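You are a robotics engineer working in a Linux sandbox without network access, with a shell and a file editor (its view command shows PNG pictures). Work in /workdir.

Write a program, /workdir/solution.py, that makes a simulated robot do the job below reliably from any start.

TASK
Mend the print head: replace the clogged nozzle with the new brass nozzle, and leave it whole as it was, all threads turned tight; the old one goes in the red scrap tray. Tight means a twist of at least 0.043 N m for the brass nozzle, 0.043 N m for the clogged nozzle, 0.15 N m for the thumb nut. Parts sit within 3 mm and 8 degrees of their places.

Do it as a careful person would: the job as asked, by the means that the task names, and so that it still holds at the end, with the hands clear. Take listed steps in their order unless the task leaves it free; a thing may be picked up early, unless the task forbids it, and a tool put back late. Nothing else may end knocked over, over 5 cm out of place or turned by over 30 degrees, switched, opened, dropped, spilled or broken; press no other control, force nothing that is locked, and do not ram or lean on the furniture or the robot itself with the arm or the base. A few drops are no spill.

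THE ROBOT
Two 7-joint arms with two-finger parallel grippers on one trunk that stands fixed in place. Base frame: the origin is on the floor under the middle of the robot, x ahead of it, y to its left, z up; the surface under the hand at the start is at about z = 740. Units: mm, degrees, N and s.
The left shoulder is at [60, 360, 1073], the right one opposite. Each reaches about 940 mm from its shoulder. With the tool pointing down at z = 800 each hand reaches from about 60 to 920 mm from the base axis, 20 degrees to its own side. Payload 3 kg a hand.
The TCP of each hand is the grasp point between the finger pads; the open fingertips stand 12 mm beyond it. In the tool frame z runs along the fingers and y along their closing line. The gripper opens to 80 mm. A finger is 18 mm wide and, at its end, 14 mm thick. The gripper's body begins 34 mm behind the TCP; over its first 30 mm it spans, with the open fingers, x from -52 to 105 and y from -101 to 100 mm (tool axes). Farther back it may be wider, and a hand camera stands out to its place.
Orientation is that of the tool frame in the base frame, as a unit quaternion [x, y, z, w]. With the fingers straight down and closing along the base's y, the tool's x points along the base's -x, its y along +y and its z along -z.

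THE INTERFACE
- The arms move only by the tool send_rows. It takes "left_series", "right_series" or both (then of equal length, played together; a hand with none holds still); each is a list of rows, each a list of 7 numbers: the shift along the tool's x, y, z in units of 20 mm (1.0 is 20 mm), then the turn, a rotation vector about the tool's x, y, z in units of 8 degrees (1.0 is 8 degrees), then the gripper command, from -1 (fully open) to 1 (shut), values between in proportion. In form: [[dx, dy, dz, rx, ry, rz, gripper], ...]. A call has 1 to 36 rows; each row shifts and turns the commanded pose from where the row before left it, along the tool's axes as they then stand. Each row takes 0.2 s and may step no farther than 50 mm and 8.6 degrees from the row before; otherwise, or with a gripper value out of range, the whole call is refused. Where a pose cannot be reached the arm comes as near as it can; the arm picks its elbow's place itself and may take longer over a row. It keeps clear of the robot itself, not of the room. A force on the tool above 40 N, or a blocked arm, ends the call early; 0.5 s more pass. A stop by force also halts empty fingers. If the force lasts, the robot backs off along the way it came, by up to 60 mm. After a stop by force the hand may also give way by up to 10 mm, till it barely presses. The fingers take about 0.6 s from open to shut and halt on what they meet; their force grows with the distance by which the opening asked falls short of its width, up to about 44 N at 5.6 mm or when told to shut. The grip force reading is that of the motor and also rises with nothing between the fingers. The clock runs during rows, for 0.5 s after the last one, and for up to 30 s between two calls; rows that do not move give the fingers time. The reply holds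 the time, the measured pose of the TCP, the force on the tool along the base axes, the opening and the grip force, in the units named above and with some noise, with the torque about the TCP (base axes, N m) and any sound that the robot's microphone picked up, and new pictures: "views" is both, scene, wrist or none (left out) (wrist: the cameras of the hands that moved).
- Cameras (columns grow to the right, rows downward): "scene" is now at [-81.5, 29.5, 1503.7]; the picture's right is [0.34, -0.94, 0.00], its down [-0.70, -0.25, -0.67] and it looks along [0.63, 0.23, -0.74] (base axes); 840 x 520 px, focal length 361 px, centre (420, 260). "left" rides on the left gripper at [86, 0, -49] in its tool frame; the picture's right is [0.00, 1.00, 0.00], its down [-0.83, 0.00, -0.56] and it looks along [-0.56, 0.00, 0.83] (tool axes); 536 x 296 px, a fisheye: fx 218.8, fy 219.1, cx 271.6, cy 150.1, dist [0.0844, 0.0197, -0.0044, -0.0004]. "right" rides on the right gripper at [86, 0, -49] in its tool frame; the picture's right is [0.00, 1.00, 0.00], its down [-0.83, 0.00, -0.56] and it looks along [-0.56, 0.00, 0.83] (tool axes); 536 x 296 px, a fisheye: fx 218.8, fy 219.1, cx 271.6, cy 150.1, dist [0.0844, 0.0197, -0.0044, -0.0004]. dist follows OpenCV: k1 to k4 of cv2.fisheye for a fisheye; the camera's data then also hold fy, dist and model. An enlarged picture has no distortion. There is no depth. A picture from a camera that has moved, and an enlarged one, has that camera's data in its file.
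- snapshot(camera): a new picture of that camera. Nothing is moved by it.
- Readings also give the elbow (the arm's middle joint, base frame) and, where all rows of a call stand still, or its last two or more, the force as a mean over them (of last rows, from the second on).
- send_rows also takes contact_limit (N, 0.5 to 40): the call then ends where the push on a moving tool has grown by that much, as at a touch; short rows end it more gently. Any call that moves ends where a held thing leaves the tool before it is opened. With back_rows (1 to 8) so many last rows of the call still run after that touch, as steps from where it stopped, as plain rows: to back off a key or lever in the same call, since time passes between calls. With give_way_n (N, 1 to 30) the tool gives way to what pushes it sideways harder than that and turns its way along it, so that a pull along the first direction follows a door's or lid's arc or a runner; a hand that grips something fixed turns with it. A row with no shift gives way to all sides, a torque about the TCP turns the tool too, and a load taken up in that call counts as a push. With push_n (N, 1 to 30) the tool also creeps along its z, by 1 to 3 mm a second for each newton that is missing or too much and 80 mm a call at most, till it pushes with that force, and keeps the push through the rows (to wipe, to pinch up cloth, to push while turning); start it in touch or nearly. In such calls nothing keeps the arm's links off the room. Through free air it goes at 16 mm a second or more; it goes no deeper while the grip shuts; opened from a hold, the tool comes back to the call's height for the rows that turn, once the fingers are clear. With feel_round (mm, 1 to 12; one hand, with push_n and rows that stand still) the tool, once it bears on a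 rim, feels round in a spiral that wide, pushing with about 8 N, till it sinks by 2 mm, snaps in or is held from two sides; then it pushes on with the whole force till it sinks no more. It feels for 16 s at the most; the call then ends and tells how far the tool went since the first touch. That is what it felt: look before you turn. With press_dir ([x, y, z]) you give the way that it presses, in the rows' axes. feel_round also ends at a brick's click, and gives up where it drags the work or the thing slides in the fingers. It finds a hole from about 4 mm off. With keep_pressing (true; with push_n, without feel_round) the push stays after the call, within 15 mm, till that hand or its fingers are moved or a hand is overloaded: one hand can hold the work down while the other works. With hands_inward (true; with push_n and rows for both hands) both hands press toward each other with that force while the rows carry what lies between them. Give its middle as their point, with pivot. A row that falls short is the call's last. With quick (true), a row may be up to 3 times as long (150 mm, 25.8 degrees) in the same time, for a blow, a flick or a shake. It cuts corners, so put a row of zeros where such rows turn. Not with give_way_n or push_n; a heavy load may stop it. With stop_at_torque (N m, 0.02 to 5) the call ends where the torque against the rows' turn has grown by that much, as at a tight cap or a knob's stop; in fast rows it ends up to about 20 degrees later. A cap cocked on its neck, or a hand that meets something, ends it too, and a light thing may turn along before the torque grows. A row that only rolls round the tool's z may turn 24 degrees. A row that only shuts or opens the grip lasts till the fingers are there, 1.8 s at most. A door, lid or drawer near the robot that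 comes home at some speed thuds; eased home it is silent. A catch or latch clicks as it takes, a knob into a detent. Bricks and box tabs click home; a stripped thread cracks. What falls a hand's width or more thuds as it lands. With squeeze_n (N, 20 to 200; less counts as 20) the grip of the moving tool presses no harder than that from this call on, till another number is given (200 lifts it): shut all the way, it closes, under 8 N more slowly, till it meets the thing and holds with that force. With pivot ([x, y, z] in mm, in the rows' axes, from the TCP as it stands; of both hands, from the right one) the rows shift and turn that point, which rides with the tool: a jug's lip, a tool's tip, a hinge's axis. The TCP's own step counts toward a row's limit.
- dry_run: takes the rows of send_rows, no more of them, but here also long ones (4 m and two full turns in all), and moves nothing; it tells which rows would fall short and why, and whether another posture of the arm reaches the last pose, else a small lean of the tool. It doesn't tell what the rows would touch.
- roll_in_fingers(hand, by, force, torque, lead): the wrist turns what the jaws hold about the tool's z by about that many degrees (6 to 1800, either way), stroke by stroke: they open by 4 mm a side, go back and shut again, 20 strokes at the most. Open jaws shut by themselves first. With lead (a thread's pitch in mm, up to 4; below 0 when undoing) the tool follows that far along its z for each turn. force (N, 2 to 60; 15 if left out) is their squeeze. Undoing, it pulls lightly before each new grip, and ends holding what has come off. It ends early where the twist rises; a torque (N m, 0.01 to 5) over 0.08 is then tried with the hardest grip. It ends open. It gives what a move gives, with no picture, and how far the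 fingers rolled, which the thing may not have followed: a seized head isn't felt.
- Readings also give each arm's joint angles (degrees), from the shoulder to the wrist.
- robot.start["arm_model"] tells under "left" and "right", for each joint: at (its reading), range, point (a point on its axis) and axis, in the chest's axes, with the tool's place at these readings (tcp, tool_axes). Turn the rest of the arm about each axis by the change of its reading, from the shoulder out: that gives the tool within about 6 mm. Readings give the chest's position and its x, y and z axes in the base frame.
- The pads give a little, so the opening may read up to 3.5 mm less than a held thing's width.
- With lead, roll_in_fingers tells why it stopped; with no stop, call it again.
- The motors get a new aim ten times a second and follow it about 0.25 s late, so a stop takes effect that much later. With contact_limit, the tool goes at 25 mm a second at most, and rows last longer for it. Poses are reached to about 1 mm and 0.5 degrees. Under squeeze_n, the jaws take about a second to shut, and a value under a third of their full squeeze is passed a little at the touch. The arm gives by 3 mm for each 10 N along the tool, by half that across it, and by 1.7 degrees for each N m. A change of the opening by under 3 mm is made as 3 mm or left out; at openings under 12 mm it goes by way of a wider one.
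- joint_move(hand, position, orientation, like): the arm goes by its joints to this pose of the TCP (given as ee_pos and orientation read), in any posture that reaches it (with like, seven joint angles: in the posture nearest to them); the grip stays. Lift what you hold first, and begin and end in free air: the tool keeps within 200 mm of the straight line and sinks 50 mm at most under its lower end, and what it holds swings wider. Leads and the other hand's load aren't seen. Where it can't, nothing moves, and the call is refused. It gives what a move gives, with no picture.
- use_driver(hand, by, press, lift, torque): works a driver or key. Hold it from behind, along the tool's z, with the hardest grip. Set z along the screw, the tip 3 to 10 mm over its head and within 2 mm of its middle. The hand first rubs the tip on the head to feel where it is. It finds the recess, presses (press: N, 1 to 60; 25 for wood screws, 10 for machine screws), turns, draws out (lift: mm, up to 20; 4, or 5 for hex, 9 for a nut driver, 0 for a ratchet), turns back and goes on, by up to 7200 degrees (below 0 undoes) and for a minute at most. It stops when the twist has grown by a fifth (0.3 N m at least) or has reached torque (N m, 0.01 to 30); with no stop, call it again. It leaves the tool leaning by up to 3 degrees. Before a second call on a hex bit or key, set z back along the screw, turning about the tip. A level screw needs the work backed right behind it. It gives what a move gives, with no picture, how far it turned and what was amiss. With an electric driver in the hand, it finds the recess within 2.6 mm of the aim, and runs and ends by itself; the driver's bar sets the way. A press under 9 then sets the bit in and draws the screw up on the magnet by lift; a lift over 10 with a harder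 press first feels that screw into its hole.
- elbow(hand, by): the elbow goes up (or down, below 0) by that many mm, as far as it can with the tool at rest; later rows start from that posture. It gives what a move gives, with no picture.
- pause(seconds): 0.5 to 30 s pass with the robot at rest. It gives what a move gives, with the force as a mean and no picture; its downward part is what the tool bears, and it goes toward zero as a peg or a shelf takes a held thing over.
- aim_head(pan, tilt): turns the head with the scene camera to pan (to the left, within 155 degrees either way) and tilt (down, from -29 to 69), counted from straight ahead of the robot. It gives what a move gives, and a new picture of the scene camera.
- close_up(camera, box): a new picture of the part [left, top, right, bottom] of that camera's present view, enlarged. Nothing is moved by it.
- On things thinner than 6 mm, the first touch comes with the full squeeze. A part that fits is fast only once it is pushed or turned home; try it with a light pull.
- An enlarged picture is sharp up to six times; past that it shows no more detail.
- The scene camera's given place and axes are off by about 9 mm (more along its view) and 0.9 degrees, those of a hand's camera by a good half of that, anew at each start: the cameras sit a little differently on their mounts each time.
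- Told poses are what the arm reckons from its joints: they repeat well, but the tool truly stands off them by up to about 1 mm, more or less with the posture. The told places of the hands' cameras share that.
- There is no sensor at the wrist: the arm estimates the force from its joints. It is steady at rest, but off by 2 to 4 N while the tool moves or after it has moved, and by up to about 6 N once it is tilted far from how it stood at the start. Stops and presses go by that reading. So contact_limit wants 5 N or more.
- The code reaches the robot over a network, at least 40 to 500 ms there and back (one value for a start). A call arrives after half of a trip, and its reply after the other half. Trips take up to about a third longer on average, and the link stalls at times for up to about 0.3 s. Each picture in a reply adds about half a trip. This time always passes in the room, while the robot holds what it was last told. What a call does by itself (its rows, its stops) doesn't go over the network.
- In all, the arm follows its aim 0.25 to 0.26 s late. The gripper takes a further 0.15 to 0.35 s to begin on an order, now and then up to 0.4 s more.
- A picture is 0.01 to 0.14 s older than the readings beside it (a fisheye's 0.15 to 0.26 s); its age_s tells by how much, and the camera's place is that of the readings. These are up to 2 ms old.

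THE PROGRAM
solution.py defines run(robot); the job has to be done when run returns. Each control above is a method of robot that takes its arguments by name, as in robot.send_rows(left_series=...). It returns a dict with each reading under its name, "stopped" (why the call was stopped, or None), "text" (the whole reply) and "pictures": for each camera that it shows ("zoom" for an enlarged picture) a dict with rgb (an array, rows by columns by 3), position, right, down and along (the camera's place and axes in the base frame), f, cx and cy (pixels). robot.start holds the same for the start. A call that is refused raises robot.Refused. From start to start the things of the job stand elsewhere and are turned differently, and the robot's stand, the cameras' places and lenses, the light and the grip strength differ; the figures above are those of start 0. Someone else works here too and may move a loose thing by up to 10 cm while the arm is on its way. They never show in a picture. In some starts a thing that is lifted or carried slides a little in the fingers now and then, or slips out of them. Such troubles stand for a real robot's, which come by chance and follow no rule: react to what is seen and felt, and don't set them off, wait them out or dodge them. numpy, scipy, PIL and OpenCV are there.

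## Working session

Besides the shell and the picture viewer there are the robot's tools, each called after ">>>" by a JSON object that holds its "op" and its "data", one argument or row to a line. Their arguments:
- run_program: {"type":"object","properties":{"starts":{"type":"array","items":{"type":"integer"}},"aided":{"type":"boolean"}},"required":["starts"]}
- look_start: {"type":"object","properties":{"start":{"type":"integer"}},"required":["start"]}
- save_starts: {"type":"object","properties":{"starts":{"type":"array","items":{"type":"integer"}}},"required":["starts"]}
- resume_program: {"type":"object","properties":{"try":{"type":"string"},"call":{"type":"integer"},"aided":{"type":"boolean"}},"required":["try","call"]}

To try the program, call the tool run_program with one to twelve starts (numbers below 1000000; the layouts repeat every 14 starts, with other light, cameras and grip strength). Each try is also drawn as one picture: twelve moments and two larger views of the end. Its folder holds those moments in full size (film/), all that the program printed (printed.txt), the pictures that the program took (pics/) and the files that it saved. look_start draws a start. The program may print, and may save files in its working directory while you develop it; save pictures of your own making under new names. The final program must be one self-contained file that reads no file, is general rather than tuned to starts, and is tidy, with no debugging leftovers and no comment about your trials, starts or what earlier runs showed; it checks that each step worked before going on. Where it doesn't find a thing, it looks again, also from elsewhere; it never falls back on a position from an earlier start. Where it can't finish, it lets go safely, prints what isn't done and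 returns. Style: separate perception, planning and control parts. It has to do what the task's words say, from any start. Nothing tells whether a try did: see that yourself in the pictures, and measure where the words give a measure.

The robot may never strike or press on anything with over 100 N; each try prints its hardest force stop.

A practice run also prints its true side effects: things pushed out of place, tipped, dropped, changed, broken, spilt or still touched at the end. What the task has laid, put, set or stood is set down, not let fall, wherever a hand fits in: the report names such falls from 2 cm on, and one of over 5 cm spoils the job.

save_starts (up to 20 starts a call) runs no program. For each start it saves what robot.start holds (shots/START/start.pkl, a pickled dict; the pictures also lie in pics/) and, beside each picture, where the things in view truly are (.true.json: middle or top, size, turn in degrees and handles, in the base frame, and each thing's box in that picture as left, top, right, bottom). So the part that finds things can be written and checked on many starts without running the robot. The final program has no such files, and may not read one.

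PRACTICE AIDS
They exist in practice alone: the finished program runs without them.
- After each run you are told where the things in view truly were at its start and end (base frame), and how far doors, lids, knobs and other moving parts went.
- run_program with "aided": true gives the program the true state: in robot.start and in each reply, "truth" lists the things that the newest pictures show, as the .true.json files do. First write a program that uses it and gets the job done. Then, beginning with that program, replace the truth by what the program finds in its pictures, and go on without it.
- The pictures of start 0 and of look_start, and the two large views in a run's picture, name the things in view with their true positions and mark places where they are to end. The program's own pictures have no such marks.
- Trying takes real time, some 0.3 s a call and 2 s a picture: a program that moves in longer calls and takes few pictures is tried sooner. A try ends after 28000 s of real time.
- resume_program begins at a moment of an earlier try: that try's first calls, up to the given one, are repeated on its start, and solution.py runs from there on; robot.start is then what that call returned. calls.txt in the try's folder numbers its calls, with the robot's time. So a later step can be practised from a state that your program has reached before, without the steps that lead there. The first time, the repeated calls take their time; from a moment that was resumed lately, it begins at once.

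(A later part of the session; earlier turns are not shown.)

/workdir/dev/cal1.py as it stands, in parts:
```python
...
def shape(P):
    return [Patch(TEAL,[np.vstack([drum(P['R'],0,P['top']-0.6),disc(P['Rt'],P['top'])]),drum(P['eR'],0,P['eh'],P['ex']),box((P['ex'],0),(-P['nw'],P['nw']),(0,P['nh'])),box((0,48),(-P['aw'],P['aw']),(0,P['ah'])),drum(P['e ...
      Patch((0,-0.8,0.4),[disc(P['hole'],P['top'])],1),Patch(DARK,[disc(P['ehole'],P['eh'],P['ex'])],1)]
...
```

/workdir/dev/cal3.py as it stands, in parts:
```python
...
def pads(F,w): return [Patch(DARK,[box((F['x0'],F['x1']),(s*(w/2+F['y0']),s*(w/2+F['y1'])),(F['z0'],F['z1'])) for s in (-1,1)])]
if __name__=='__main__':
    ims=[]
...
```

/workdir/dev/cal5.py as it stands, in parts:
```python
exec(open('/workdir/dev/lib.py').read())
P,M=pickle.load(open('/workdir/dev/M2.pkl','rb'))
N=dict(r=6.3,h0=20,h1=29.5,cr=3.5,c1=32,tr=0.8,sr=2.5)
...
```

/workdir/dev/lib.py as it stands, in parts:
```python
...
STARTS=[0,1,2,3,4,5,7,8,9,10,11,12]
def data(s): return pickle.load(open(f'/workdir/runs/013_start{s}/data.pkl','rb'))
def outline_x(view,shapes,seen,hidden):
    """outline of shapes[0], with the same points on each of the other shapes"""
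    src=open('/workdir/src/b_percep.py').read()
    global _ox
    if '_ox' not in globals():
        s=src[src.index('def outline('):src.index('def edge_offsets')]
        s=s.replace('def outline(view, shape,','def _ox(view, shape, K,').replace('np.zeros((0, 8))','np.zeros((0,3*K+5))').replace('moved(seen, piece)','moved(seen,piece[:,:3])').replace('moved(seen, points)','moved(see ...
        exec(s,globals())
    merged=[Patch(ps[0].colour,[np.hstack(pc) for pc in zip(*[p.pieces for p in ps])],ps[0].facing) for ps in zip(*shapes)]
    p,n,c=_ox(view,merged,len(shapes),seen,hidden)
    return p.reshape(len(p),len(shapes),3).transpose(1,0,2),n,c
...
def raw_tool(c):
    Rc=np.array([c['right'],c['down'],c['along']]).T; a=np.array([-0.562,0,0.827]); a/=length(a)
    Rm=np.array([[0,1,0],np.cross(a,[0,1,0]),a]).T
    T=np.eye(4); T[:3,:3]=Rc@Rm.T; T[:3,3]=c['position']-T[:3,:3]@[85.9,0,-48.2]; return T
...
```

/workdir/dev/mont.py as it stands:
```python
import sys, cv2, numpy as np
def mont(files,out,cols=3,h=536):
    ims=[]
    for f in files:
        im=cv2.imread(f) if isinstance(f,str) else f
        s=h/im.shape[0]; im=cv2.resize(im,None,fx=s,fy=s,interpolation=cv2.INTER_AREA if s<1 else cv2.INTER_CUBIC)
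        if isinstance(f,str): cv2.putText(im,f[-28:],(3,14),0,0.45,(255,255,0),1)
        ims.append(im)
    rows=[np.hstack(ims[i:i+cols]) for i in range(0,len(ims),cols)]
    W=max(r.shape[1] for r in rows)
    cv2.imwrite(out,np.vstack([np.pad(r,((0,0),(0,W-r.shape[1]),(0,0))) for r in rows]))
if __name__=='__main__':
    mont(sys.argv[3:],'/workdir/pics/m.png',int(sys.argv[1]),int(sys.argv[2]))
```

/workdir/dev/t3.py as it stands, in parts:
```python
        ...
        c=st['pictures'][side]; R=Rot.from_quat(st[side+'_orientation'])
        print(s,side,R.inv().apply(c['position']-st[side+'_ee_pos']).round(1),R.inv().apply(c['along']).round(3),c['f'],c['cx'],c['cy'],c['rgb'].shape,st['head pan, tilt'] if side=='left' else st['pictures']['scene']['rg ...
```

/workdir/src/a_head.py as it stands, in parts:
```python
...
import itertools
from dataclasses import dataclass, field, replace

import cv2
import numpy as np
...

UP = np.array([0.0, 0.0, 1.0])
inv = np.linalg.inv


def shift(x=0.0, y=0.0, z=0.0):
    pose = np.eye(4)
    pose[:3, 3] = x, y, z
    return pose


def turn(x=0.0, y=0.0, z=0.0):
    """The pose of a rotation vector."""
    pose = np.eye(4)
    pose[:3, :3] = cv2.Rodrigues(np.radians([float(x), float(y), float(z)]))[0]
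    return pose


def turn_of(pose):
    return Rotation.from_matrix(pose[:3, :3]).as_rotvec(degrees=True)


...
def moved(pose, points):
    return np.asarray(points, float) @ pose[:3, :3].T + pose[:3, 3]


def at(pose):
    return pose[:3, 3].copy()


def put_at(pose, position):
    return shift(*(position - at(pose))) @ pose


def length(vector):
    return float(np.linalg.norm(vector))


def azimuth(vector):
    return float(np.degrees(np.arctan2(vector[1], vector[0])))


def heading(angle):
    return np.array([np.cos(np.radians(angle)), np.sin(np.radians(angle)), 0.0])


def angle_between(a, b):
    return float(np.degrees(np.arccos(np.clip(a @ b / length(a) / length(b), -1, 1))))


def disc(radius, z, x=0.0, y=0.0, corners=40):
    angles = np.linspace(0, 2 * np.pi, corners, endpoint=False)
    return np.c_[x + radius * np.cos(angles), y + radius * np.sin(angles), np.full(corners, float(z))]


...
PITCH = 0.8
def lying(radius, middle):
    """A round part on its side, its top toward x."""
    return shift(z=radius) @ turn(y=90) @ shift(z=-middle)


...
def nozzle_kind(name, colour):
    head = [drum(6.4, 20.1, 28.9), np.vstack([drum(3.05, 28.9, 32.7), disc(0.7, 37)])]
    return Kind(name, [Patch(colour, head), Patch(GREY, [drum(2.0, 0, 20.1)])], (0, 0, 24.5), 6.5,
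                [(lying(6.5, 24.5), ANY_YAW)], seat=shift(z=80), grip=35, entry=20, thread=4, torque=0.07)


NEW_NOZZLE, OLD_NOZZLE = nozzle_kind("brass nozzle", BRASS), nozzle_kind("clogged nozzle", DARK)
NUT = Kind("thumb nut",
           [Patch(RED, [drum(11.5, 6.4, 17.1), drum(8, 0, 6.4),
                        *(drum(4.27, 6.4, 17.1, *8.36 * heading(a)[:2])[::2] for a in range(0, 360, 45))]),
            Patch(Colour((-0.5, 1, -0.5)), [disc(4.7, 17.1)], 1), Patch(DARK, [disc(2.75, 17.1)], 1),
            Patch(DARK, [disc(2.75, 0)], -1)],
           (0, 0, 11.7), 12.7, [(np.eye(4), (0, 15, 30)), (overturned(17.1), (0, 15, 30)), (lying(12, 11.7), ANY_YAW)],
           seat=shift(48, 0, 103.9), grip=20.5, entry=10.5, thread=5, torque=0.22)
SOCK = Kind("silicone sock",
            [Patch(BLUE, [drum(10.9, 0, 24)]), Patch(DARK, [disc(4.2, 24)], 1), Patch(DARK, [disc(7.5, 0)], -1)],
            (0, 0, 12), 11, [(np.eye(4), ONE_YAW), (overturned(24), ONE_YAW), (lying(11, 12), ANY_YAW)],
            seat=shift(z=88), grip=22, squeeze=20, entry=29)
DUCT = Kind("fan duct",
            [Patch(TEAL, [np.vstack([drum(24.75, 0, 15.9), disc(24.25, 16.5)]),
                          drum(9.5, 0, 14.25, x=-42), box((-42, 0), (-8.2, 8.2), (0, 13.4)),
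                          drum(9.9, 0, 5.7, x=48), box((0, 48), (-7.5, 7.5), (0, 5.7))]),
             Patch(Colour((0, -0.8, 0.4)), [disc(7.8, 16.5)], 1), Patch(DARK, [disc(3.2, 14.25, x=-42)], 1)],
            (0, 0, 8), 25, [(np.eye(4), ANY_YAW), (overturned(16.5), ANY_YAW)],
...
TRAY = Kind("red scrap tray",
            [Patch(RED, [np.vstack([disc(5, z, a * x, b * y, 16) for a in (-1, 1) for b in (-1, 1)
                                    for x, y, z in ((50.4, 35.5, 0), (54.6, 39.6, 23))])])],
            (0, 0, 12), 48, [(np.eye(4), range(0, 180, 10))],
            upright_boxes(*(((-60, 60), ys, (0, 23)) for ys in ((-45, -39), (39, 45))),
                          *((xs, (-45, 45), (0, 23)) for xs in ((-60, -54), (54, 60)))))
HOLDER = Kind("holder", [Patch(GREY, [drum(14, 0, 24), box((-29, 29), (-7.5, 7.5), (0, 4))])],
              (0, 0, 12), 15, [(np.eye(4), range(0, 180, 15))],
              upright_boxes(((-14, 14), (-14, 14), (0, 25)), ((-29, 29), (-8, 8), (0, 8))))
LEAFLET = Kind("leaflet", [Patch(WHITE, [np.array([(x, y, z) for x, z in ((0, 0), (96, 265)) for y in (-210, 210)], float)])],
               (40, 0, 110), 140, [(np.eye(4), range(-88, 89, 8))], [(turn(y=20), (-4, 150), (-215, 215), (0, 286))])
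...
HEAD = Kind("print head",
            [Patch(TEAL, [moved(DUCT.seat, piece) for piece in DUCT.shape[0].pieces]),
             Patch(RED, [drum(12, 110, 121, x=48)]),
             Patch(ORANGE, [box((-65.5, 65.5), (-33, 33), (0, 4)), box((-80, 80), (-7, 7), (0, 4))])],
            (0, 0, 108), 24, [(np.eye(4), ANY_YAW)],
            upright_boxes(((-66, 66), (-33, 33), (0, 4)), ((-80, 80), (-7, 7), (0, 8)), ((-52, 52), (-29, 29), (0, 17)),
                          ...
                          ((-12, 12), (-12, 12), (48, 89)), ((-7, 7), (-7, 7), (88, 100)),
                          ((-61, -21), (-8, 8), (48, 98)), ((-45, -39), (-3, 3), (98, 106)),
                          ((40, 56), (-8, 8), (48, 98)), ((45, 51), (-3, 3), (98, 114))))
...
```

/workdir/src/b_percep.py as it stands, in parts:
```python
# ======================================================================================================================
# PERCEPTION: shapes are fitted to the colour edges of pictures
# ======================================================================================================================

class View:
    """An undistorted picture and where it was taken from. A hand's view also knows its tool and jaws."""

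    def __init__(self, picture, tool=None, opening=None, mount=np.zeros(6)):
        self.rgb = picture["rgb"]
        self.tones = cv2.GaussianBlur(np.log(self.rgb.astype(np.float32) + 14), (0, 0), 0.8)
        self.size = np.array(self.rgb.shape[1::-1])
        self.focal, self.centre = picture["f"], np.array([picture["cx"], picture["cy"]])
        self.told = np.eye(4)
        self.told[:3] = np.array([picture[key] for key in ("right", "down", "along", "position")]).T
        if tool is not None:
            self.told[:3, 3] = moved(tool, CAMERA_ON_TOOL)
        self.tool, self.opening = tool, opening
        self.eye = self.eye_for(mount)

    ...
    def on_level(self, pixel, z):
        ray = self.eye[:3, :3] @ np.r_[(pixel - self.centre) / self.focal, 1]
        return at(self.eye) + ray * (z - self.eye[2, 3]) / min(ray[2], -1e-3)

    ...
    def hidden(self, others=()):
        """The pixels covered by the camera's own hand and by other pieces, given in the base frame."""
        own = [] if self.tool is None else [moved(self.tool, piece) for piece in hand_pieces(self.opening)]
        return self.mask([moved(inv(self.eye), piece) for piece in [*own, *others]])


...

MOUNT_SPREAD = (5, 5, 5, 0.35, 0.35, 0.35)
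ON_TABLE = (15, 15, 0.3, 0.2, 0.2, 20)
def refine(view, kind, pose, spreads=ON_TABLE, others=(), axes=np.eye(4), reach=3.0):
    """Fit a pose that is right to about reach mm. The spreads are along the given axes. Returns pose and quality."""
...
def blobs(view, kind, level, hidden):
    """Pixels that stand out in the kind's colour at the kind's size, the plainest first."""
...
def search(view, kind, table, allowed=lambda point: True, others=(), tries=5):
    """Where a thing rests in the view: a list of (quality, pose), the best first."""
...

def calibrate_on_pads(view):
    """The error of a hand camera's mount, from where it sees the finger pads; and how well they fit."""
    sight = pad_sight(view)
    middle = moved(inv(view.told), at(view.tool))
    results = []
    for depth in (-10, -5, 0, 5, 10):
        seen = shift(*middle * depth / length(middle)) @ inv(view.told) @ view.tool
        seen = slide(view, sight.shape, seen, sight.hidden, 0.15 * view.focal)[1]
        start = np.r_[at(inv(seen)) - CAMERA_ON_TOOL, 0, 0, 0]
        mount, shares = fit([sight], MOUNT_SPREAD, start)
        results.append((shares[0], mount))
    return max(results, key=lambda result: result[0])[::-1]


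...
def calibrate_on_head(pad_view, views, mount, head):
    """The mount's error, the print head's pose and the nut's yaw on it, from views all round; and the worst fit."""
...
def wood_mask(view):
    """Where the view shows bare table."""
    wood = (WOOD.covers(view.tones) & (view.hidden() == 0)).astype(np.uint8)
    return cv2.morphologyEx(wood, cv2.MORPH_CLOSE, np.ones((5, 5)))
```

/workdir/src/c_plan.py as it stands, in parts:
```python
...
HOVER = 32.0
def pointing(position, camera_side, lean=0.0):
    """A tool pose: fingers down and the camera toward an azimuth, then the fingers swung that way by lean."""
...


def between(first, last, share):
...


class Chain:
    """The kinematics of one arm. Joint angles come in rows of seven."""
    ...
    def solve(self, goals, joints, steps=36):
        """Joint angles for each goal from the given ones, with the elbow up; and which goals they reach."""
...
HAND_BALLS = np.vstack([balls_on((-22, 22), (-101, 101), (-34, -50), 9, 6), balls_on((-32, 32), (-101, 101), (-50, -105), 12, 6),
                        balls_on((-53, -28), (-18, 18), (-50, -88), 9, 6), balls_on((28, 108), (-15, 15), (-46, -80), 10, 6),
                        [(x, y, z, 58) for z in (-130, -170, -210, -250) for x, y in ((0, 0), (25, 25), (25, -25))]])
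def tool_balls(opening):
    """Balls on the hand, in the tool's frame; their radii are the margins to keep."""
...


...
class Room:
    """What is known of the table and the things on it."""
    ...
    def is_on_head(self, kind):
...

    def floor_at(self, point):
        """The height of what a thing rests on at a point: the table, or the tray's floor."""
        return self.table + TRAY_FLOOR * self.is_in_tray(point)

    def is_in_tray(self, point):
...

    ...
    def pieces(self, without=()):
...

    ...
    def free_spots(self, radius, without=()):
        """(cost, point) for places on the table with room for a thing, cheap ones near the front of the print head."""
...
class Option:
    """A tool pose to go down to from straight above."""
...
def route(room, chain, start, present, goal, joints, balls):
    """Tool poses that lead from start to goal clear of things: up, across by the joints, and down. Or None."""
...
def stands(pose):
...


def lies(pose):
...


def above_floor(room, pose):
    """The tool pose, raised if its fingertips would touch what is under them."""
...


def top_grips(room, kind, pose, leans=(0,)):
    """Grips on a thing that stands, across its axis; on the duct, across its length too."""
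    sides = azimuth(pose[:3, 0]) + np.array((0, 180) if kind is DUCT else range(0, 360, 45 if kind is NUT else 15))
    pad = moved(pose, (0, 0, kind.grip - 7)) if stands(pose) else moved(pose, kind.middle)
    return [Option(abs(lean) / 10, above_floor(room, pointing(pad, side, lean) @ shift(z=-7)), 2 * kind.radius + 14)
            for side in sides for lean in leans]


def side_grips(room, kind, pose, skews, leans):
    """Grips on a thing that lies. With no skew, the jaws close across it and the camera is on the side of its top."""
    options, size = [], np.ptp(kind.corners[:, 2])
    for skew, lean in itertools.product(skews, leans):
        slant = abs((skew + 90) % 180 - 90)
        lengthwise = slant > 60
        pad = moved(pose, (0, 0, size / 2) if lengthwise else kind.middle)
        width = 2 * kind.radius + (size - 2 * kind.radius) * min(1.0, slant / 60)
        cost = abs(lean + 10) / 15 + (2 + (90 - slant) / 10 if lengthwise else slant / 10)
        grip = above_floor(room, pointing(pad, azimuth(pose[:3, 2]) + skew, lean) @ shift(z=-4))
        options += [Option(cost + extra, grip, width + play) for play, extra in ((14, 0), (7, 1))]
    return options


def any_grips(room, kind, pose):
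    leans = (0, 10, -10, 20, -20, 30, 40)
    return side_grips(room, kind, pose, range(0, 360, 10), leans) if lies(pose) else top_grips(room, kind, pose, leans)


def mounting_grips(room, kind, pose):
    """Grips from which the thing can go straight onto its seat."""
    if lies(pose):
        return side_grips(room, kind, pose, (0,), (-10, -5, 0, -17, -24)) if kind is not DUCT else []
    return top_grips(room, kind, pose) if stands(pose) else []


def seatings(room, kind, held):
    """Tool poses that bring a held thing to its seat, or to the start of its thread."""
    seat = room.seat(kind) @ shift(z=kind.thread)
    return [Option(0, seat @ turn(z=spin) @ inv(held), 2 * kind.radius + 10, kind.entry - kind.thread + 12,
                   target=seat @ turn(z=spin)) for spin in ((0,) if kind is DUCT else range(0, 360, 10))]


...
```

```bash
cd /workdir && python - <<'E'
import re
a=open('src/a_head.py').read()
a=a.replace("seat=shift(z=80), grip=35, entry=20, thread=4, torque=0.07)","seat=shift(z=80), grip=35.3, entry=20, thread=6, torque=0.07)")
a=a.replace("grip=20.5, entry=10.5, thread=5, torque=0.22)","grip=23.4, entry=10.5, thread=5, torque=0.22)")
a=a.replace("((-61, -21), (-8, 8), (48, 98)), ((-45, -39), (-3, 3), (98, 106)),","((-61, -21), (-8, 8), (48, 90)), ((-56, -28), (-8, 8), (90, 98)), ((-45, -39), (-3, 3), (98, 106)),")
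a=a.replace('''def disc(radius''','''def is_near(first, last, distance, angle):
    return length(at(first) - at(last)) < distance and length(turn_of(inv(first) @ last)) < angle


def disc(radius''')
a=a.replace('''UP = np.array([0.0, 0.0, 1.0])
''','''UP = np.array([0.0, 0.0, 1.0])
TABLE_HEIGHT = 740.0        # roughly; it is measured at the print head
''')
open('src/a_head.py','w').write(a)

b=open('src/b_percep.py').read()
b=b.replace('''class View:''','''def camera_pose(picture):
    pose = np.eye(4)
    pose[:3] = np.array([picture[key] for key in ("right", "down", "along", "position")]).T
    return pose


def zoom_box(picture, point, zoom):
    """The part of a camera's plain picture to enlarge, round a point given in the camera's frame."""
    off_axis = np.arctan2(length(point[:2]), point[2])
    if "dist" in picture:
        radius = off_axis * np.polyval([*picture["dist"][::-1], 1], off_axis ** 2)
    else:
        radius = np.tan(min(off_axis, 1.4))
    pixel = (picture["cx"], picture["cy"]) + picture["f"] * radius * point[:2] / max(length(point[:2]), 1e-6)
    size = np.array(picture["rgb"].shape[1::-1])
    half = size / zoom / 2
    pixel = np.clip(pixel, half, size - half)
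    return np.r_[pixel - half, pixel + half].tolist()


class View:''')
b=b.replace('''        self.told = np.eye(4)
        self.told[:3] = np.array([picture[key] for key in ("right", "down", "along", "position")]).T
''','''        self.told = camera_pose(picture)
''')
b=b.replace('''def calibrate_on_pads(view):''','''def in_hand(view, kind, held):
    """The pose in the tool's frame of a held thing, which may have slid or swung between the pads; and the quality."""
    squash = np.diag([1, min(1, view.opening / (2 * kind.radius)) if kind is SOCK else 1, 1, 1])
    jaws, results = view.tool @ squash, []
    for slid, swung in itertools.product((0, 5), (0, 20, -20)):
        guess = shift(*-slid * UP) @ jaws @ turn(y=swung) @ held
        pose, quality = refine(view, kind, guess, (3, 0.5, 3, 1, 5, 2), axes=view.tool, reach=4)
        results.append((quality, inv(jaws) @ pose))
        if quality > 0.75:
            break
    quality, pose = max(results, key=lambda result: result[0])
    return put_at(turn(*turn_of(pose)), at(pose)), quality


def on_seat(view, kind, seat, others=()):
    """How far above its seat a part is, and the quality."""
    results = [refine(view, kind, seat @ shift(z=height) @ turn(z=yaw), (0.4, 0.4, 3, 0.4, 0.4, 15 * (kind is NUT) + 0.5), others)
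               for height in np.arange(0, kind.entry + 1, 5) for yaw in ((0, 15, 30) if kind is NUT else (0,))]
    pose, quality = max(results, key=lambda result: result[1])
    return (inv(seat) @ pose)[2, 3], quality


def calibrate_on_pads(view):''')
open('src/b_percep.py','w').write(b)

c=open('src/c_plan.py').read()
c=c[:c.index('def top_grips(')]+'''def top_grips(room, kind, pose, leans=(0,)):
    """Grips on a thing that stands, across its axis; on the duct, across its length too."""
    sides = azimuth(pose[:3, 0]) + np.array((0, 180) if kind is DUCT else range(0, 360, 45 if kind is NUT else 15))
    height = kind.grip - kind.thread * (pose[2, 3] < room.table + 60)
    pad = moved(pose, (0, 0, height - 7) if stands(pose) else kind.middle)
    return [Option(abs(lean) / 10, above_floor(room, pointing(pad, side, lean) @ shift(z=-7)), 2 * kind.radius + 12)
            for side in sides for lean in leans]


def side_grips(room, kind, pose, skews, leans):
    """Grips on a thing that lies. With no skew, the jaws close across it and the camera is on the side of its top."""
    options, size = [], np.ptp(kind.corners[:, 2])
    for skew, lean in itertools.product(skews, leans):
        slant = abs((skew + 90) % 180 - 90)
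        lengthwise = slant > 60
        pad = moved(pose, (0, 0, size / 2) if lengthwise else kind.middle)
        width = 2 * kind.radius + (size - 2 * kind.radius) * min(1.0, slant / 60)
        cost = abs(lean + 10) / 15 + (2 + (90 - slant) / 10 if lengthwise else slant / 10)
        grip = above_floor(room, pointing(pad, azimuth(pose[:3, 2]) + skew, lean) @ shift(z=-4))
        options += [Option(cost + extra, grip, width + play) for play, extra in ((14, 0), (7, 1))]
    return options


def mounting_grips(room, kind, pose):
    """Grips from which the thing can go straight onto its seat."""
    if kind is NEW_NOZZLE:
        return side_grips(room, kind, pose, (0,), (-10, -5, 0, -17, -24)) if lies(pose) else []
    return top_grips(room, kind, pose) if stands(pose) else []


def any_grips(room, kind, pose):
    """All grips on a thing, also those where one finger of the wide open hand sweeps it out of a tight place."""
    leans = (0, 10, -10, 20, -20, 30, 40)
    grips = side_grips(room, kind, pose, range(0, 360, 10), leans) if lies(pose) else top_grips(room, kind, pose, leans)
    grips += [Option(grip.cost + 5, grip.pose @ shift(y=side * (80 - grip.opening) / 2), 80) for grip in grips for side in (-1, 1)]
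    if kind in (NUT, SOCK, DUCT) and not stands(pose):
        for grip in grips:
            grip.cost += min(cost for cost, _ in attitudes(kind, inv(grip.pose) @ pose, (-20, 45)))
    return grips


def attitudes(kind, held, leans=range(-25, 81, 5)):
    """(cost, attitude) for the ways to set a held thing down: a nozzle as flat as can be, the rest as upright."""
    poses = [pointing((0, 0, 0), 0, lean) @ held for lean in leans]
    tilts = [angle_between(pose[:3, 2], UP) for pose in poses]
    if kind in (NEW_NOZZLE, OLD_NOZZLE):
        return [(abs(tilt - 90) / 30 + abs(lean) / 60, pose) for tilt, lean, pose in zip(tilts, leans, poses)]
    upright = [(0.0, np.eye(4))] if tilts[np.argmin(np.abs(leans))] < 15 else []
    return upright or [(tilt / 4, pose) for tilt, pose in zip(tilts, poses)]


def seatings(room, kind, held):
    """Tool poses that bring a held thing to its seat, or to the start of its thread."""
    seat = room.seat(kind) @ shift(z=kind.thread)
    return [Option(0, seat @ turn(z=spin) @ inv(held), 2 * kind.radius + 8, kind.entry - kind.thread + 12,
                   target=seat @ turn(z=spin)) for spin in ((0,) if kind is DUCT else range(0, 360, 10))]


def resting(room, kind, pose, spot):
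    """The pose moved so that the thing's middle is over the spot and its lowest point on what is under it."""
    pose = shift(*spot - moved(pose, kind.middle)) @ pose
    return shift(z=room.floor_at(spot) - moved(pose, kind.corners)[:, 2].min()) @ pose


def placings(room, kind, held, spots, opening):
    """Tool poses that set a held thing down at one of the (cost, spot)s; a nozzle best with its tip toward the robot."""
    options, front = [], room.places[HEAD][:3, 1]
    for (extra, attitude), yaw in itertools.product(attitudes(kind, held), range(0, 360, 30)):
        target = resting(room, kind, turn(z=yaw) @ attitude, at(room.places[HEAD]))
        tool = target @ inv(held)
        if tool_balls_sink(room, tool):
            continue
        extra += angle_between((target[:3, 2] if kind is NEW_NOZZLE else tool[:3, 0]), front) / 150
        for cost, spot in spots:
            step = shift(*np.r_[spot[:2], room.floor_at(spot)] - np.r_[at(room.places[HEAD])[:2], room.table])
            options.append(Option(cost + extra, above_floor(room, step @ tool), opening, target=step @ target))
    return options


def tool_balls_sink(room, tool):
    return np.min(moved(tool, HAND_BALLS[:, :3])[:, 2] - HAND_BALLS[:, 3]) < room.table - 3


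def tray_spots(room):
    return [(np.hypot(x, y) / 25, moved(room.places[TRAY], (x, y, 0))) for x in (-24, 0, 24) for y in (-12, 0, 12)]


LOOKOUTS = (((0, 60, 285), 90), ((40, -10, 215), 0), ((-40, -10, 215), 180), ((200, 50, 230), 90), ((-200, 50, 230), 90))


def lookouts(room, chain, position, camera_side):
    """Tool poses near one of LOOKOUTS, which are places and camera sides in the print head's frame."""
    head = room.places[HEAD]
    point = moved(head, position)
    homeward = heading(azimuth(chain.shoulder - point))
    return [Option(abs(swing) / 10 + back / 20, pointing(point + back * homeward, azimuth(head[:3, 0]) + camera_side + swing), 80, 0)
            for swing in (0, 20, -20) for back in (0, 40, 90, 150, 220)]


def parking(chain, pan):
    """A tool pose near the arm's shoulder, out of the way of the scene camera at that pan."""
    outward = np.sign(chain.shoulder[1])
    swing = outward * np.clip(1.8 * (outward * pan - 15), 0, 90)
    return pointing(chain.shoulder + 270 * heading(swing) + 27 * UP, swing + 180)
'''
open('src/c_plan.py','w').write(c)
E
cat > src/d_ctrl.py <<'E'


# ======================================================================================================================
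# CONTROL: one arm with its gripper and camera
# ======================================================================================================================

class Setback(Exception):
    """A step has not worked. The job takes stock and tries it again."""


class Hand:
    STRIDE, SWING = 30.0, 7.0       # the longest row in free air
    TOUCH = 6.0                     # N, what counts as a touch

    def __init__(self, robot, side, room):
        self.robot, self.side, self.room = robot, side, room
        self.chain = Chain(robot.start, side)
        self.read(robot.start)
        self.lens = robot.start["pictures"][side]
        self.camera = inv(self.pose) @ camera_pose(self.lens)
        self.order = self.opening           # the opening asked for
        self.mount = None                   # the camera's error, once it is known
        self.load = self.held = None        # what the hand holds, and that thing's pose in the tool's frame

    def read(self, reply):
        self.pose = shift(*reply[f"{self.side}_ee_pos"])
        self.pose[:3, :3] = Rotation.from_quat(reply[f"{self.side}_orientation"]).as_matrix()
        self.joints = np.array(reply[f"{self.side}_joint angles"], float)
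        self.opening = reply[f"{self.side}_gripper_width"]

    def send(self, steps, **options):
        """Play steps, which are poses in the tool's frame. Returns the last reply."""
        rows = [[*(at(step) / 20).tolist(), *(turn_of(step) / 8).tolist(), float(np.clip(1 - self.order / 40, -1, 1))]
                for step in steps]
        for first in range(0, len(rows), 36):
            reply = self.robot.send_rows(**{f"{self.side}_series": rows[first:first + 36]}, **options)
            self.read(reply)
            if self.load and self.opening < 2:
                kind, self.load = self.load, None
                raise Setback(f"the {kind.name} has slipped out of the fingers")
            if reply["stopped"]:
                break
        return reply

    def steps(self, poses, stride):
        steps = []
        for first, last in zip([self.pose, *poses], poses):
            count = max(length(at(last) - at(first)) / stride, length(turn_of(inv(first) @ last)) / self.SWING)
            stations = [between(first, last, share) for share in np.linspace(0, 1, 2 + int(count))]
            steps += [inv(a) @ b for a, b in zip(stations, stations[1:]) if not is_near(a, b, 0.02, 0.01)]
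        return steps or [np.eye(4)]

    def follow(self, poses, stride=STRIDE):
        """Go through poses in free air."""
        stopped = self.send(self.steps(poses, stride))["stopped"]
        if stopped:
            raise Setback(f"the {self.side} arm was stopped: {stopped}")

    def settle(self, goal, within=0.35):
        for _ in range(4):
            if is_near(self.pose, goal, within, 0.3):
                return
            self.follow([goal], 10)
        if not is_near(self.pose, goal, 2, 1.5):
            raise Setback(f"the {self.side} arm has not reached its pose")

    def choose(self, options, without=()):
        return choose(self.room, self.chain, self.joints, options, without)

    def travel(self, option):
        """Go to the pose above an option, clear of things, and open the empty hand as the option needs."""
        balls = tool_balls(max(option.opening, self.opening))
        if self.load:
            corners = moved(self.held, self.load.corners[::3])
            balls = np.vstack([tool_balls(self.opening), np.c_[corners, np.full(len(corners), 4)]])
        else:
            self.order = option.opening
        poses = route(self.room, self.chain, self.pose, self.joints, option.hover, option.joints, balls)
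        if poses:
            self.follow(poses)
        if not poses or not is_near(self.pose, option.hover, 10, 3):
            self.swing_over(option)
        self.settle(option.hover, 1.0)
        self.send([np.eye(4)] * 2)

    def swing_over(self, option):
        """Change the arm's posture by its joints, high above the things and drawn back from them."""
        def aloft(pose):
            outward = at(pose) - self.chain.shoulder
            place = self.chain.shoulder + min(length(outward[:2]), 480) * heading(azimuth(outward))
            return put_at(pose, np.r_[place[:2], self.room.table + 300])

        def climbed(pose):
            return shift(z=max(0, self.room.table + 170 - pose[2, 3])) @ pose

        self.follow([climbed(self.pose), aloft(self.pose)])
        goal = aloft(option.hover)
        like = self.chain.solve([goal], [option.joints])[0][0]
        self.read(self.robot.joint_move(hand=self.side, position=at(goal).tolist(), like=like.tolist(),
                                        orientation=Rotation.from_matrix(goal[:3, :3]).as_quat().tolist()))
        self.follow([climbed(option.hover), option.hover])

    def rise(self, height, stride=6):
        self.follow([shift(z=height) @ self.pose], stride)

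    def lower(self, goal, stride=4):
        """Go to a pose below, slowly at the end, or as far as a touch allows. Returns the height left to go."""
        stations = [shift(z=min(5, self.pose[2, 3] - goal[2, 3])) @ goal, goal]
        for station, pace in zip(stations, (stride, 1.2)):
            if self.send(self.steps([station], pace), contact_limit=self.TOUCH)["stopped"]:
                break
        return self.pose[2, 3] - goal[2, 3]

    def push(self, force, **options):
        """Press straight down for a moment, then ease off."""
        down = (self.pose[:3, :3].T @ -UP).tolist()
        self.send([np.eye(4)] * 8, push_n=force, press_dir=down, **options)
        self.send([np.eye(4)] * 6, push_n=1, press_dir=down)

    def open(self, opening):
        self.order, self.load = opening, None
        self.send([np.eye(4)])

    def close(self, kind, pose):
        """Shut the jaws on a thing that is at the given pose."""
        self.order = 0
        self.send([np.eye(4)], squeeze_n=kind.squeeze)
        if self.opening < 2:
            raise Setback(f"the jaws have missed the {kind.name}")
        self.take(kind, pose)

    def take(self, kind, pose):
        held = inv(self.pose) @ pose
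        self.load, self.held = kind, shift(y=-moved(held, kind.middle)[1]) @ held
        self.room.places.pop(kind, None)

    def roll(self, by, **options):
        """Turn what is between the jaws along its thread. Returns why that stopped, if it did."""
        reply = self.robot.roll_in_fingers(hand=self.side, by=by, lead=float(np.sign(by) * PITCH), **options)
        self.read(reply)
        self.load, self.order = None, 0 if reply[f"{self.side}_grip_force"] > 3 else self.opening
        return reply["stopped"]

    def look(self, point, zoom):
        box = zoom_box(self.lens, moved(inv(self.pose @ self.camera), point), zoom)
        picture = self.robot.close_up(camera=self.side, box=box)["pictures"]["zoom"]
        return View(picture, self.pose, self.opening, np.zeros(6) if self.mount is None else self.mount)

    def look_at(self, kind, point):
        """A view of a point, enlarged to suit the thing that is expected there."""
        distance = length(point - at(self.pose @ self.camera))
        return self.look(point, float(np.clip(2.5 * distance / (40 + 2.8 * kind.radius), 1.5, 6)))

    def check_load(self):
        """See how the held thing sits in the fingers. Returns whether that could be made out."""
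        view = self.look_at(self.load, moved(self.pose @ self.held, self.load.middle))
        held, quality = in_hand(view, self.load, self.held)
        if quality > SURE:
            self.held = held
        return quality > SURE
E
cat > src/e_job.py <<'E'


# ======================================================================================================================
# THE JOB
# ======================================================================================================================

ATTEMPTS = 6
PARTS = (NUT, DUCT, SOCK, OLD_NOZZLE)


class Job:
    def __init__(self, robot):
        self.robot, self.room = robot, Room(TABLE_HEIGHT)
        self.hands = [Hand(robot, side, self.room) for side in ("left", "right")]       # the one that mends comes first
        self.busy = None                                                                # the one that is out at the table
        self.pan, self.tilt = robot.start["head pan, tilt"]

    def steps(self):
        return [("find the print head", self.find_head), ("measure the print head", self.measure_head),
                ("find the tray and the brass nozzle", self.find_things),
                *((f"take off the {kind.name}", partial(self.take_off, kind)) for kind in PARTS),
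                *((f"fit the {kind.name}", partial(self.put_on, kind)) for kind in (NEW_NOZZLE, SOCK, DUCT, NUT)),
                ("check the clogged nozzle in the tray", self.check_tray)]

    def run(self):
        steps = self.steps()
        while steps and self.insist(steps[0][1]):
            steps.pop(0)
        self.insist(self.withdraw)
        print("Not done: " + "; ".join(name for name, _ in steps) if steps else "The print head is mended.")

    def insist(self, step):
        for attempt in range(ATTEMPTS):
            try:
                if attempt:
                    self.back_off()
                step()
                return True
            except (Setback, self.robot.Refused) as setback:
                print(f"Setback: {setback}")
        return False

    def back_off(self):
        hand = self.busy
        if hand and not hand.load and hand.order < 20:
            hand.open(max(hand.opening + 12, 26))
        if hand and hand.pose[2, 3] < self.room.table + 200:
            hand.rise(35)

    def use(self, hand):
        """Make this hand the one at the table."""
        if self.busy not in (None, hand):
            self.park(self.busy)
        self.busy = hand
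        if hand.mount is None:
            self.calibrate(hand)
        return hand

    def go(self, hand, options):
        option = hand.choose(options)
        if option:
            hand.travel(option)
        return option is not None

    def park(self, hand):
        self.go(hand, [Option(0, parking(hand.chain, self.pan), 80, 0)])

    def withdraw(self):
        if self.busy and self.busy.load:
            self.set_down(self.busy, self.table_spots)
        if self.busy:
            self.park(self.busy)

    # ---- finding things ----

    def find_head(self):
        for pan in self.pan + np.array((0, -35, 35, -70, 70)):
            self.pan = float(np.clip(pan, -120, 120))
            for hand in self.hands:
                self.park(hand)
            picture = self.robot.aim_head(pan=self.pan, tilt=self.tilt)["pictures"]["scene"]
            wide, level = View(picture), self.room.table + HEAD.middle[2]
            for pixel in blobs(wide, HEAD, level, wide.hidden())[:3]:
                box = zoom_box(picture, moved(inv(wide.eye), wide.on_level(pixel, level)), 3.5)
                hits = search(View(self.robot.close_up(camera="scene", box=box)["pictures"]["zoom"]), HEAD, self.room.table, tries=2)
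                if hits and hits[0][0] > 0.3:
                    self.set_head(hits[0][1])
                    self.room.places[LEAFLET] = self.room.places[HEAD] @ shift(y=-100) @ turn(z=-90)
                    self.hands.sort(key=lambda hand: effort(self.room, hand.chain, hand.joints))
                    return
        raise Setback("the print head is not to be seen")

    def set_head(self, pose):
        self.room.table = pose[2, 3]
        self.room.places[HEAD] = shift(*at(pose)) @ turn(z=azimuth(pose[:3, 0]))
        self.room.places.update({kind: self.room.seat(kind) for kind in PARTS})

    def calibrate(self, hand):
        for lookout in LOOKOUTS:
            if self.go(hand, lookouts(self.room, hand.chain, *lookout)):
                self.pad_view = hand.look(at(hand.pose), 2)
                mount, quality = calibrate_on_pads(self.pad_view)
                if quality > 0.6:
                    hand.mount = mount
                    return
        raise Setback(f"the {hand.side} camera does not make out its fingers")

    def measure_head(self):
        """Look at the print head from above, then from all round, which also gives the camera's mount exactly."""
        hand, room = self.use(self.hands[0]), self.room
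        self.go(hand, lookouts(room, hand.chain, *LOOKOUTS[0]))
        hits = search(hand.look(moved(room.places[HEAD], (0, 0, 70)), 3), HEAD, room.table, tries=2)
        if not hits or hits[0][0] < 0.25:
            raise Setback("the hand's camera does not make out the print head")
        self.set_head(hits[0][1])
        self.look_over(hand)
        views = [hand.look(moved(room.seat(DUCT), DUCT.middle), 2.6)
                 for side in (0, 90, 180, 270) if self.go(hand, lookouts(room, hand.chain, (0, 0, 170), side)[:1])]
        mount, head, nut_yaw, quality = calibrate_on_head(self.pad_view, views, hand.mount, room.places[HEAD])
        if len(views) < 2 or quality < 0.5:
            raise Setback("the views of the print head do not agree")
        hand.mount = mount
        self.set_head(head)
        room.places[NUT] = room.seat(NUT) @ turn(z=nut_yaw)

    def look_over(self, hand):
        """See from the front where the table is bare, and where the leaflet and the holder stand."""
        room = self.room
        self.go(hand, lookouts(room, hand.chain, *LOOKOUTS[0]))
        room.overview = hand.look(moved(room.places[HEAD], (0, 0, 55)), 1.5)
        room.wood = wood_mask(room.overview)
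        for kind in (LEAFLET, HOLDER):
            hits = search(room.overview, kind, room.table, room.is_about, room.pieces([kind]) if kind is HOLDER else ())
            if hits and hits[0][0] > SURE:
                room.places[kind] = hits[0][1]

    def find_things(self):
        self.look_over(self.use(self.hands[0]))
        for kind in (TRAY, NEW_NOZZLE):
            self.find(kind)

    def scan(self, hand, kind, point, zoom):
        """Whether a thing is on the table in a view round a point. Each likely spot gets a closer look."""
        room = self.room
        others = room.pieces([kind, TRAY] if kind is not NUT else [kind])
        view, level = hand.look(point, zoom), room.table + moved(kind.rests[0][0], kind.middle)[2]
        spots = [view.on_level(pixel, level) for pixel in blobs(view, kind, level, view.hidden(others))[:40]]
        for spot in [spot for spot in spots if room.is_about(spot)][:3]:
            hits = search(hand.look_at(kind, spot), kind, room.floor_at(spot), lambda p: length(p - spot) < 15 + kind.radius, others, 2)
            if hits and hits[0][0] > SURE:
                room.places[kind] = hits[0][1]
                return True
        return False

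    def find(self, kind):
        """Look for a thing from one place after another."""
        hand, room = self.busy, self.room
        room.places.pop(kind, None)
        for lookout in LOOKOUTS:
            if not self.go(hand, lookouts(room, hand.chain, *lookout)):
                continue
            middle = moved(room.places[HEAD], (lookout[0][0], 0, 0))
            tiles = [(middle + 55 * UP, 1.5)] + [(middle + x * room.places[HEAD][:3, 0], 2.2) for x in (-230, 230)]
            if any(self.scan(hand, kind, *tile) for tile in tiles) or self.is_back_on_seat(hand, kind):
                return
        raise Setback(f"the {kind.name} is not to be seen")

    def is_back_on_seat(self, hand, kind):
        if kind.seat is None:
            return False
        height, quality = self.height_on_seat(hand, kind)
        if quality > 0.6:
            self.room.places[kind] = self.room.seat(kind) @ shift(z=height)
        return quality > 0.6

    def height_on_seat(self, hand, kind):
        seat = self.room.seat(kind)
        return on_seat(hand.look_at(kind, moved(seat, kind.middle)), kind, seat)

    def locate(self, hand, kind):
        """Look again at a thing on the table, and for it if it is no longer there."""
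        room, pose = self.room, self.room.places[kind]
        middle, others = moved(pose, kind.middle), room.pieces([kind, TRAY])
        view = hand.look_at(kind, middle)
        hits = [refine(view, kind, pose, others=others, reach=4)[::-1]]
        if hits[0][0] < 0.7:
            hits += search(view, kind, room.floor_at(middle), room.is_about, others, 2)
        quality, pose = max(hits, key=lambda hit: hit[0])
        if quality > SURE:
            room.places[kind] = pose
        else:
            self.find(kind)

    # ---- handling things ----

    def approach(self, hand, plan, look, without=()):
        """Hover over the best of plan()'s options, and look() and plan anew until that stays. None if there is none."""
        option = hand.choose(plan(), without)
        for _ in range(5):
            if option is None:
                return None
            hand.travel(option)
            look()
            option = hand.choose(plan(), without)
            if option and is_near(hand.pose, option.hover, 6, 8) and (hand.load or abs(option.opening - hand.order) < 3):
                hand.settle(option.hover)
                return option
        raise Setback("the thing keeps changing its place")

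    def pick(self, hand, kind, grips):
        """Take a thing from the table with one of the given grips. Returns whether the hand has such a grip."""
        def plan():
            return [] if self.room.is_on_head(kind) else grips(self.room, kind, self.room.places[kind])

        if not hand.choose(plan(), [kind]):
            return False
        option = self.approach(self.use(hand), plan, partial(self.locate, hand, kind), [kind])
        if option is None:
            return False
        left = hand.lower(option.pose)
        if left > 3.5:
            raise Setback(f"the hand meets something on its way down to the {kind.name}")
        if left > 0.8:
            hand.rise(0.5)
        hand.close(kind, self.room.places[kind])
        hand.rise(HOVER)
        return True

    def pick_anyhow(self, kind, hands):
        for hand in hands:
            if self.pick(hand, kind, any_grips):
                return hand
        raise Setback(f"no hand can get at the {kind.name}")

    def table_spots(self, kind, taker=None):
        """Free places for a thing, with a preference for those near the hand that is to take it up again."""
        spots = self.room.free_spots(np.linalg.norm(kind.corners[:, :2], axis=1).max() if kind is DUCT else 20)
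        shoulder = (taker or self.hands[0]).chain.shoulder
        spots = [(cost + max(0, length((spot - shoulder)[:2]) - 620) / 40, spot) for cost, spot in spots]
        return sorted(spots, key=lambda spot: spot[0])[:40]

    def set_down(self, hand, spots, look=lambda: None):
        """Set the held thing down at one of spots(thing). Returns whether the hand reaches any."""
        kind = hand.load
        opening = min(80, max(hand.opening, 2 * kind.radius) + 12)
        option = self.approach(hand, lambda: placings(self.room, kind, hand.held, spots(kind), opening),
                               lambda: (hand.check_load(), look()))
        if option is None:
            return False
        if hand.lower(shift(z=-1.5) @ option.pose) > 14:
            raise Setback(f"something is in the way of the {kind.name}")
        self.room.places[kind] = hand.pose @ hand.held
        hand.open(opening)
        hand.rise(HOVER)
        return True

    def take_off(self, kind):
        """Take a part off the print head and put it away."""
        room = self.room
        if not self.busy.load and kind not in room.places:
            self.find(kind)
        if room.is_on_head(kind):
            self.pull_off(self.use(self.hands[0]), kind)
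        if kind is OLD_NOZZLE:
            self.scrap()
        elif self.busy.load and not self.set_down(self.busy, self.table_spots):
            raise Setback(f"there is no room for the {kind.name}")

    def reach_seat(self, hand, kind):
        """Bring the open hand down round a part on the print head."""
        pose = self.room.places[kind]
        option = hand.choose(top_grips(self.room, kind, shift(z=self.room.seat(kind)[2, 3] - pose[2, 3]) @ pose), PARTS + (NEW_NOZZLE,))
        if option is None:
            raise Setback(f"the {kind.name} is out of reach")
        hand.travel(option)
        hand.settle(option.hover)
        if hand.lower(option.pose) > 2.5:
            raise Setback(f"the hand meets something on its way down to the {kind.name}")
        hand.settle(option.pose)

    def pull_off(self, hand, kind):
        self.reach_seat(hand, kind)
        grip = inv(hand.pose) @ self.room.seat(kind)
        if kind.thread:
            stopped = next(filter(None, (hand.roll(-1800, force=20) for _ in range(6))), "it turns without end")
            if hand.order > 0 or "come off" not in stopped:
                raise Setback(f"the {kind.name} has not come off: {stopped}")
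            hand.close(kind, hand.pose @ grip)
        else:
            hand.close(kind, self.room.seat(kind))
        hand.rise(kind.entry + 12, 3)
        hand.check_load()

    def scrap(self):
        """Lay the clogged nozzle in the tray; by way of the table and the other hand if this one does not reach."""
        room = self.room
        for _ in range(3):
            if not self.busy.load:
                if room.is_in_tray(moved(room.places[OLD_NOZZLE], OLD_NOZZLE.middle)):
                    return
                self.pick_anyhow(OLD_NOZZLE, sorted(self.hands, key=lambda hand: length(at(room.places[TRAY]) - hand.chain.shoulder)))
            hand = self.busy
            if not self.set_down(hand, lambda kind: tray_spots(room), partial(self.locate, hand, TRAY)):
                other = self.hands[1 - self.hands.index(hand)]
                if not self.set_down(hand, partial(self.table_spots, taker=other)):
                    break
            self.locate(hand, OLD_NOZZLE)
        raise Setback("the clogged nozzle does not get to the tray")

    def put_on(self, kind):
        """Bring a part to its seat and make it fast."""
        room, hand = self.room, self.hands[0]
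        if not self.busy.load and kind not in room.places:
            self.find(kind)
        for _ in range(4):
            if room.is_on_head(kind):
                break
            if (hand.load or not self.busy.load and self.pick(hand, kind, mounting_grips)) and self.seat(hand, kind):
                break
            carrier = self.busy if self.busy.load else self.pick_anyhow(kind, self.hands)
            if not self.set_down(carrier, self.table_spots):
                raise Setback(f"there is no room for the {kind.name}")
            self.locate(carrier, kind)
        else:
            raise Setback(f"the {kind.name} does not come to lie in a way that lets it be fitted")
        self.fasten(self.use(hand), kind)

    def seat(self, hand, kind):
        """Lower the held part onto its seat or its thread. Returns whether it is held in a way that allows that."""
        if not hand.check_load():
            return False
        option = self.approach(hand, lambda: seatings(self.room, kind, hand.held), hand.check_load, PARTS + (NEW_NOZZLE,))
        if option is None:
            return False
        hand.settle(shift(z=kind.entry - kind.thread + 3) @ option.pose, 0.25)
        if hand.lower(shift(z=-1) @ option.pose, 2) > 4.5:
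            hand.push(8, feel_round=4)
        if hand.pose[2, 3] > option.pose[2, 3] + 3.5:
            raise Setback(f"the {kind.name} does not go onto its seat")
        if angle_between(hand.pose[:3, 2], -UP) > 5:
            hand.open(option.opening)
            self.room.places[kind] = option.target
            hand.rise(HOVER)
        return True

    def fasten(self, hand, kind):
        if not hand.load:
            self.reach_seat(hand, kind)
        if kind.thread:
            self.room.places[kind] = self.room.seat(kind)
            stopped = next(filter(None, (hand.roll(1800, force=20, torque=kind.torque) for _ in range(6))), "it turns without end")
            if "rose to the torque" not in stopped:
                raise Setback(f"the {kind.name} has not come tight: {stopped}")
        else:
            if not hand.load:
                hand.close(kind, self.room.places[kind])
            hand.push(25 if kind is SOCK else 8)
            self.room.places[kind] = self.room.seat(kind)
        hand.open(max(hand.opening, 2 * kind.radius + 12))
        hand.rise(HOVER)
        height, quality = self.height_on_seat(hand, kind)
        if quality < SURE:
            del self.room.places[kind]
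        if quality < SURE or height > 1.5:
            raise Setback(f"the {kind.name} is not down on its seat")

    def check_tray(self):
        if not self.busy.load:
            self.find(TRAY)
            self.find(OLD_NOZZLE)
        self.scrap()


def run(robot):
    Job(robot).run()
E
python - <<'E'
a=open('/workdir/src/a_head.py').read()
a=a.replace("from dataclasses import dataclass, field, replace\n","from dataclasses import dataclass, field, replace\nfrom functools import partial\n")
open('/workdir/src/a_head.py','w').write(a)
b=open('/workdir/src/b_percep.py').read()
b=b.replace("MOUNT_SPREAD = ","SURE = 0.4      # the quality from which a fit is believed\nMOUNT_SPREAD = ")
open('/workdir/src/b_percep.py','w').write(b)
c=open('/workdir/src/c_plan.py').read()
c=c.replace('''    def floor_at(self''','''    def is_about(self, point):
        """Whether a point is on the part of the table where the job's things may be."""
        x, y, _ = moved(inv(self.places[HEAD]), point)
        return abs(x) < 480 and -300 < y < 230

    def floor_at(self''')
c+='''

def effort(room, chain, present):
    """How hard it is for an arm to reach the nut and the nozzle from above, and the bore from the side."""
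    sideways = inv(pointing((0, 0, 10.5), 0, -10)) @ NEW_NOZZLE.rests[0][0]
    tasks = [top_grips(room, kind, room.seat(kind)) for kind in (NUT, OLD_NOZZLE)] + [seatings(room, NEW_NOZZLE, sideways)]
    options = [choose(room, chain, present, task, (NUT, DUCT, SOCK, OLD_NOZZLE)) for task in tasks]
    return sum(option.cost if option else 100 for option in options)
'''
open('/workdir/src/c_plan.py','w').write(c)
E
cat > dev/plan_test.py <<'E'
exec(open('/workdir/dev/lib.py').read())
import time
P,M=pickle.load(open('/workdir/dev/M2.pkl','rb'))
TIP={0:38,1:78,2:-160,3:95,4:40,5:97,7:-84,8:-131,9:47,10:135,11:105,12:88}
def mkroom(s):
    d=data(s); room=Room(740); H=shift(d['H'][0],d['H'][1],740)@turn(z=d['face']+90); room.places[HEAD]=H
    v=View(d['over'],raw_tool(d['over']),80,M[s][:6]); room.overview=v; room.wood=wood_mask(v)
    for k in (LEAFLET,TRAY,HOLDER):
        room.places[k]=search(v,k,740,room.is_about,room.pieces() if k is not LEAFLET else ())[0][1]
    N=d['truth']['brass nozzle']['centre']; room.places[NEW_NOZZLE]=shift(N[0],N[1],740)@turn(z=TIP[s])@lying(6.5,18.5)
    st=pickle.load(open(f'/workdir/shots/{s}/start.pkl','rb'))
    return room,{x:Chain(st,x) for x in ('left','right')}
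def desc(o):
    if o is None: return 'NONE'
    z=o.pose[:3,2]; x=o.pose[:3,0]; y=o.pose[:3,1]; side=azimuth(y)+90
    return f"c{o.cost:.1f} {at(o.pose).round(0).astype(int).tolist()} side {(side+180)%360-180:.0f} lean {np.degrees(np.arctan2(z@heading(side),-z[2])):.0f} w{o.opening:.0f} q{o.joints.round(0).astype(int).tolist()}".replace(', ',',')
def why(room,balls,without=()):
    out=[]
    i=np.argmin(balls[:,2]-balls[:,3]); out.append(('table',round(float(balls[i,2]-balls[i,3]-740),1),i))
    for kind,pose in room.places.items():
        if kind in without: continue
        for k,(frame,*spans) in enumerate(kind.solids):
            spans=np.array(spans,float); o=np.abs(moved(inv(pose@frame),balls[:,:3])-spans.mean(1))-np.ptp(spans,axis=1)/2
            g=np.linalg.norm(np.maximum(o,0),axis=1)-balls[:,3]; i=g.argmin()
            if g[i]<0: out.append((kind.name,k,round(float(g[i]),1),i))
    return out
if __name__=='__main__':
  for s in STARTS:
    room,ch=mkroom(s); q0=np.array([3,-54,3,159,3,75,4.]); print('== start',s,'leaflet',moved(inv(room.places[HEAD]),at(room.places[LEAFLET])).round(0),azimuth(room.places[LEAFLET][:3,0]).__round__())
    for side,c in ch.items():
        t=time.time(); e=effort(room,c,q0)
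        if e>100: print('  ',side,'effort',round(e)); 
        N=room.places[NEW_NOZZLE]; g=choose(room,c,q0,mounting_grips(room,NEW_NOZZLE,N),[NEW_NOZZLE]); a=choose(room,c,q0,any_grips(room,NEW_NOZZLE,N),[NEW_NOZZLE]) if g is None else None
        held=inv(pointing((0,0,10.5),0,-10))@lying(6.5,24.5); ins=choose(room,c,q0,seatings(room,NEW_NOZZLE,held))
        held=inv(pointing((0,0,35),0))
        tr=choose(room,c,q0,placings(room,OLD_NOZZLE,held,tray_spots(room),25))
        print(f'  {side[0]} {e:.1f} | pick',desc(g) if g else 'ANY '+desc(a),'\n        ins',desc(ins),'| tray',desc(tr),round(time.time()-t,1))
E
python dev/plan_test.py
```

```text
== start 0 leaflet [   9. -102.    0.] 1
  l 2.1 | pick ANY c1.3 [579,120,754] side -142 lean -10 w27 q[21,31,3,123,-28,23,87] 
        ins c1.2 [676,99,850] side 20 lean 80 w21 q[34,36,1,115,-118,64,-27] | tray c3.2 [675,289,775] side -180 lean 30 w25 q[5,50,0,79,3,80,5] 1.2
   right effort 102
  r 101.5 | pick ANY c0.7 [579,120,754] side -142 lean -10 w27 q[37,47,6,96,-10,28,12] 
        ins c1.0 [676,101,850] side -20 lean 80 w21 q[50,53,-3,83,-97,67,-44] | tray c8.3 [663,285,770] side 30 lean 45 w25 q[51,76,-11,51,-27,12,-132] 1.2Traceback (most recent call last):
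  File "/workdir/dev/plan_test.py", line 29, in <module>
    room,ch=mkroom(s); q0=np.array([3,-54,3,159,3,75,4.]); print('== start',s,'leaflet',moved(inv(room.places[HEAD]),at(room.places[LEAFLET])).round(0),azimuth(room.places[LEAFLET][:3,0]).__round__())
            ~~~~~~^^^
  File "/workdir/dev/plan_test.py", line 9, in mkroom
    room.places[k]=search(v,k,740,room.is_about,room.pieces() if k is not LEAFLET else ())[0][1]
                   ~~~~~~~~~~~~~~~~~~~~~~~~~~~~~~~~~~~~~~~~~~~~~~~~~~~~~~~~~~~~~~~~~~~~~~~^^^
IndexError: list index out of range
```

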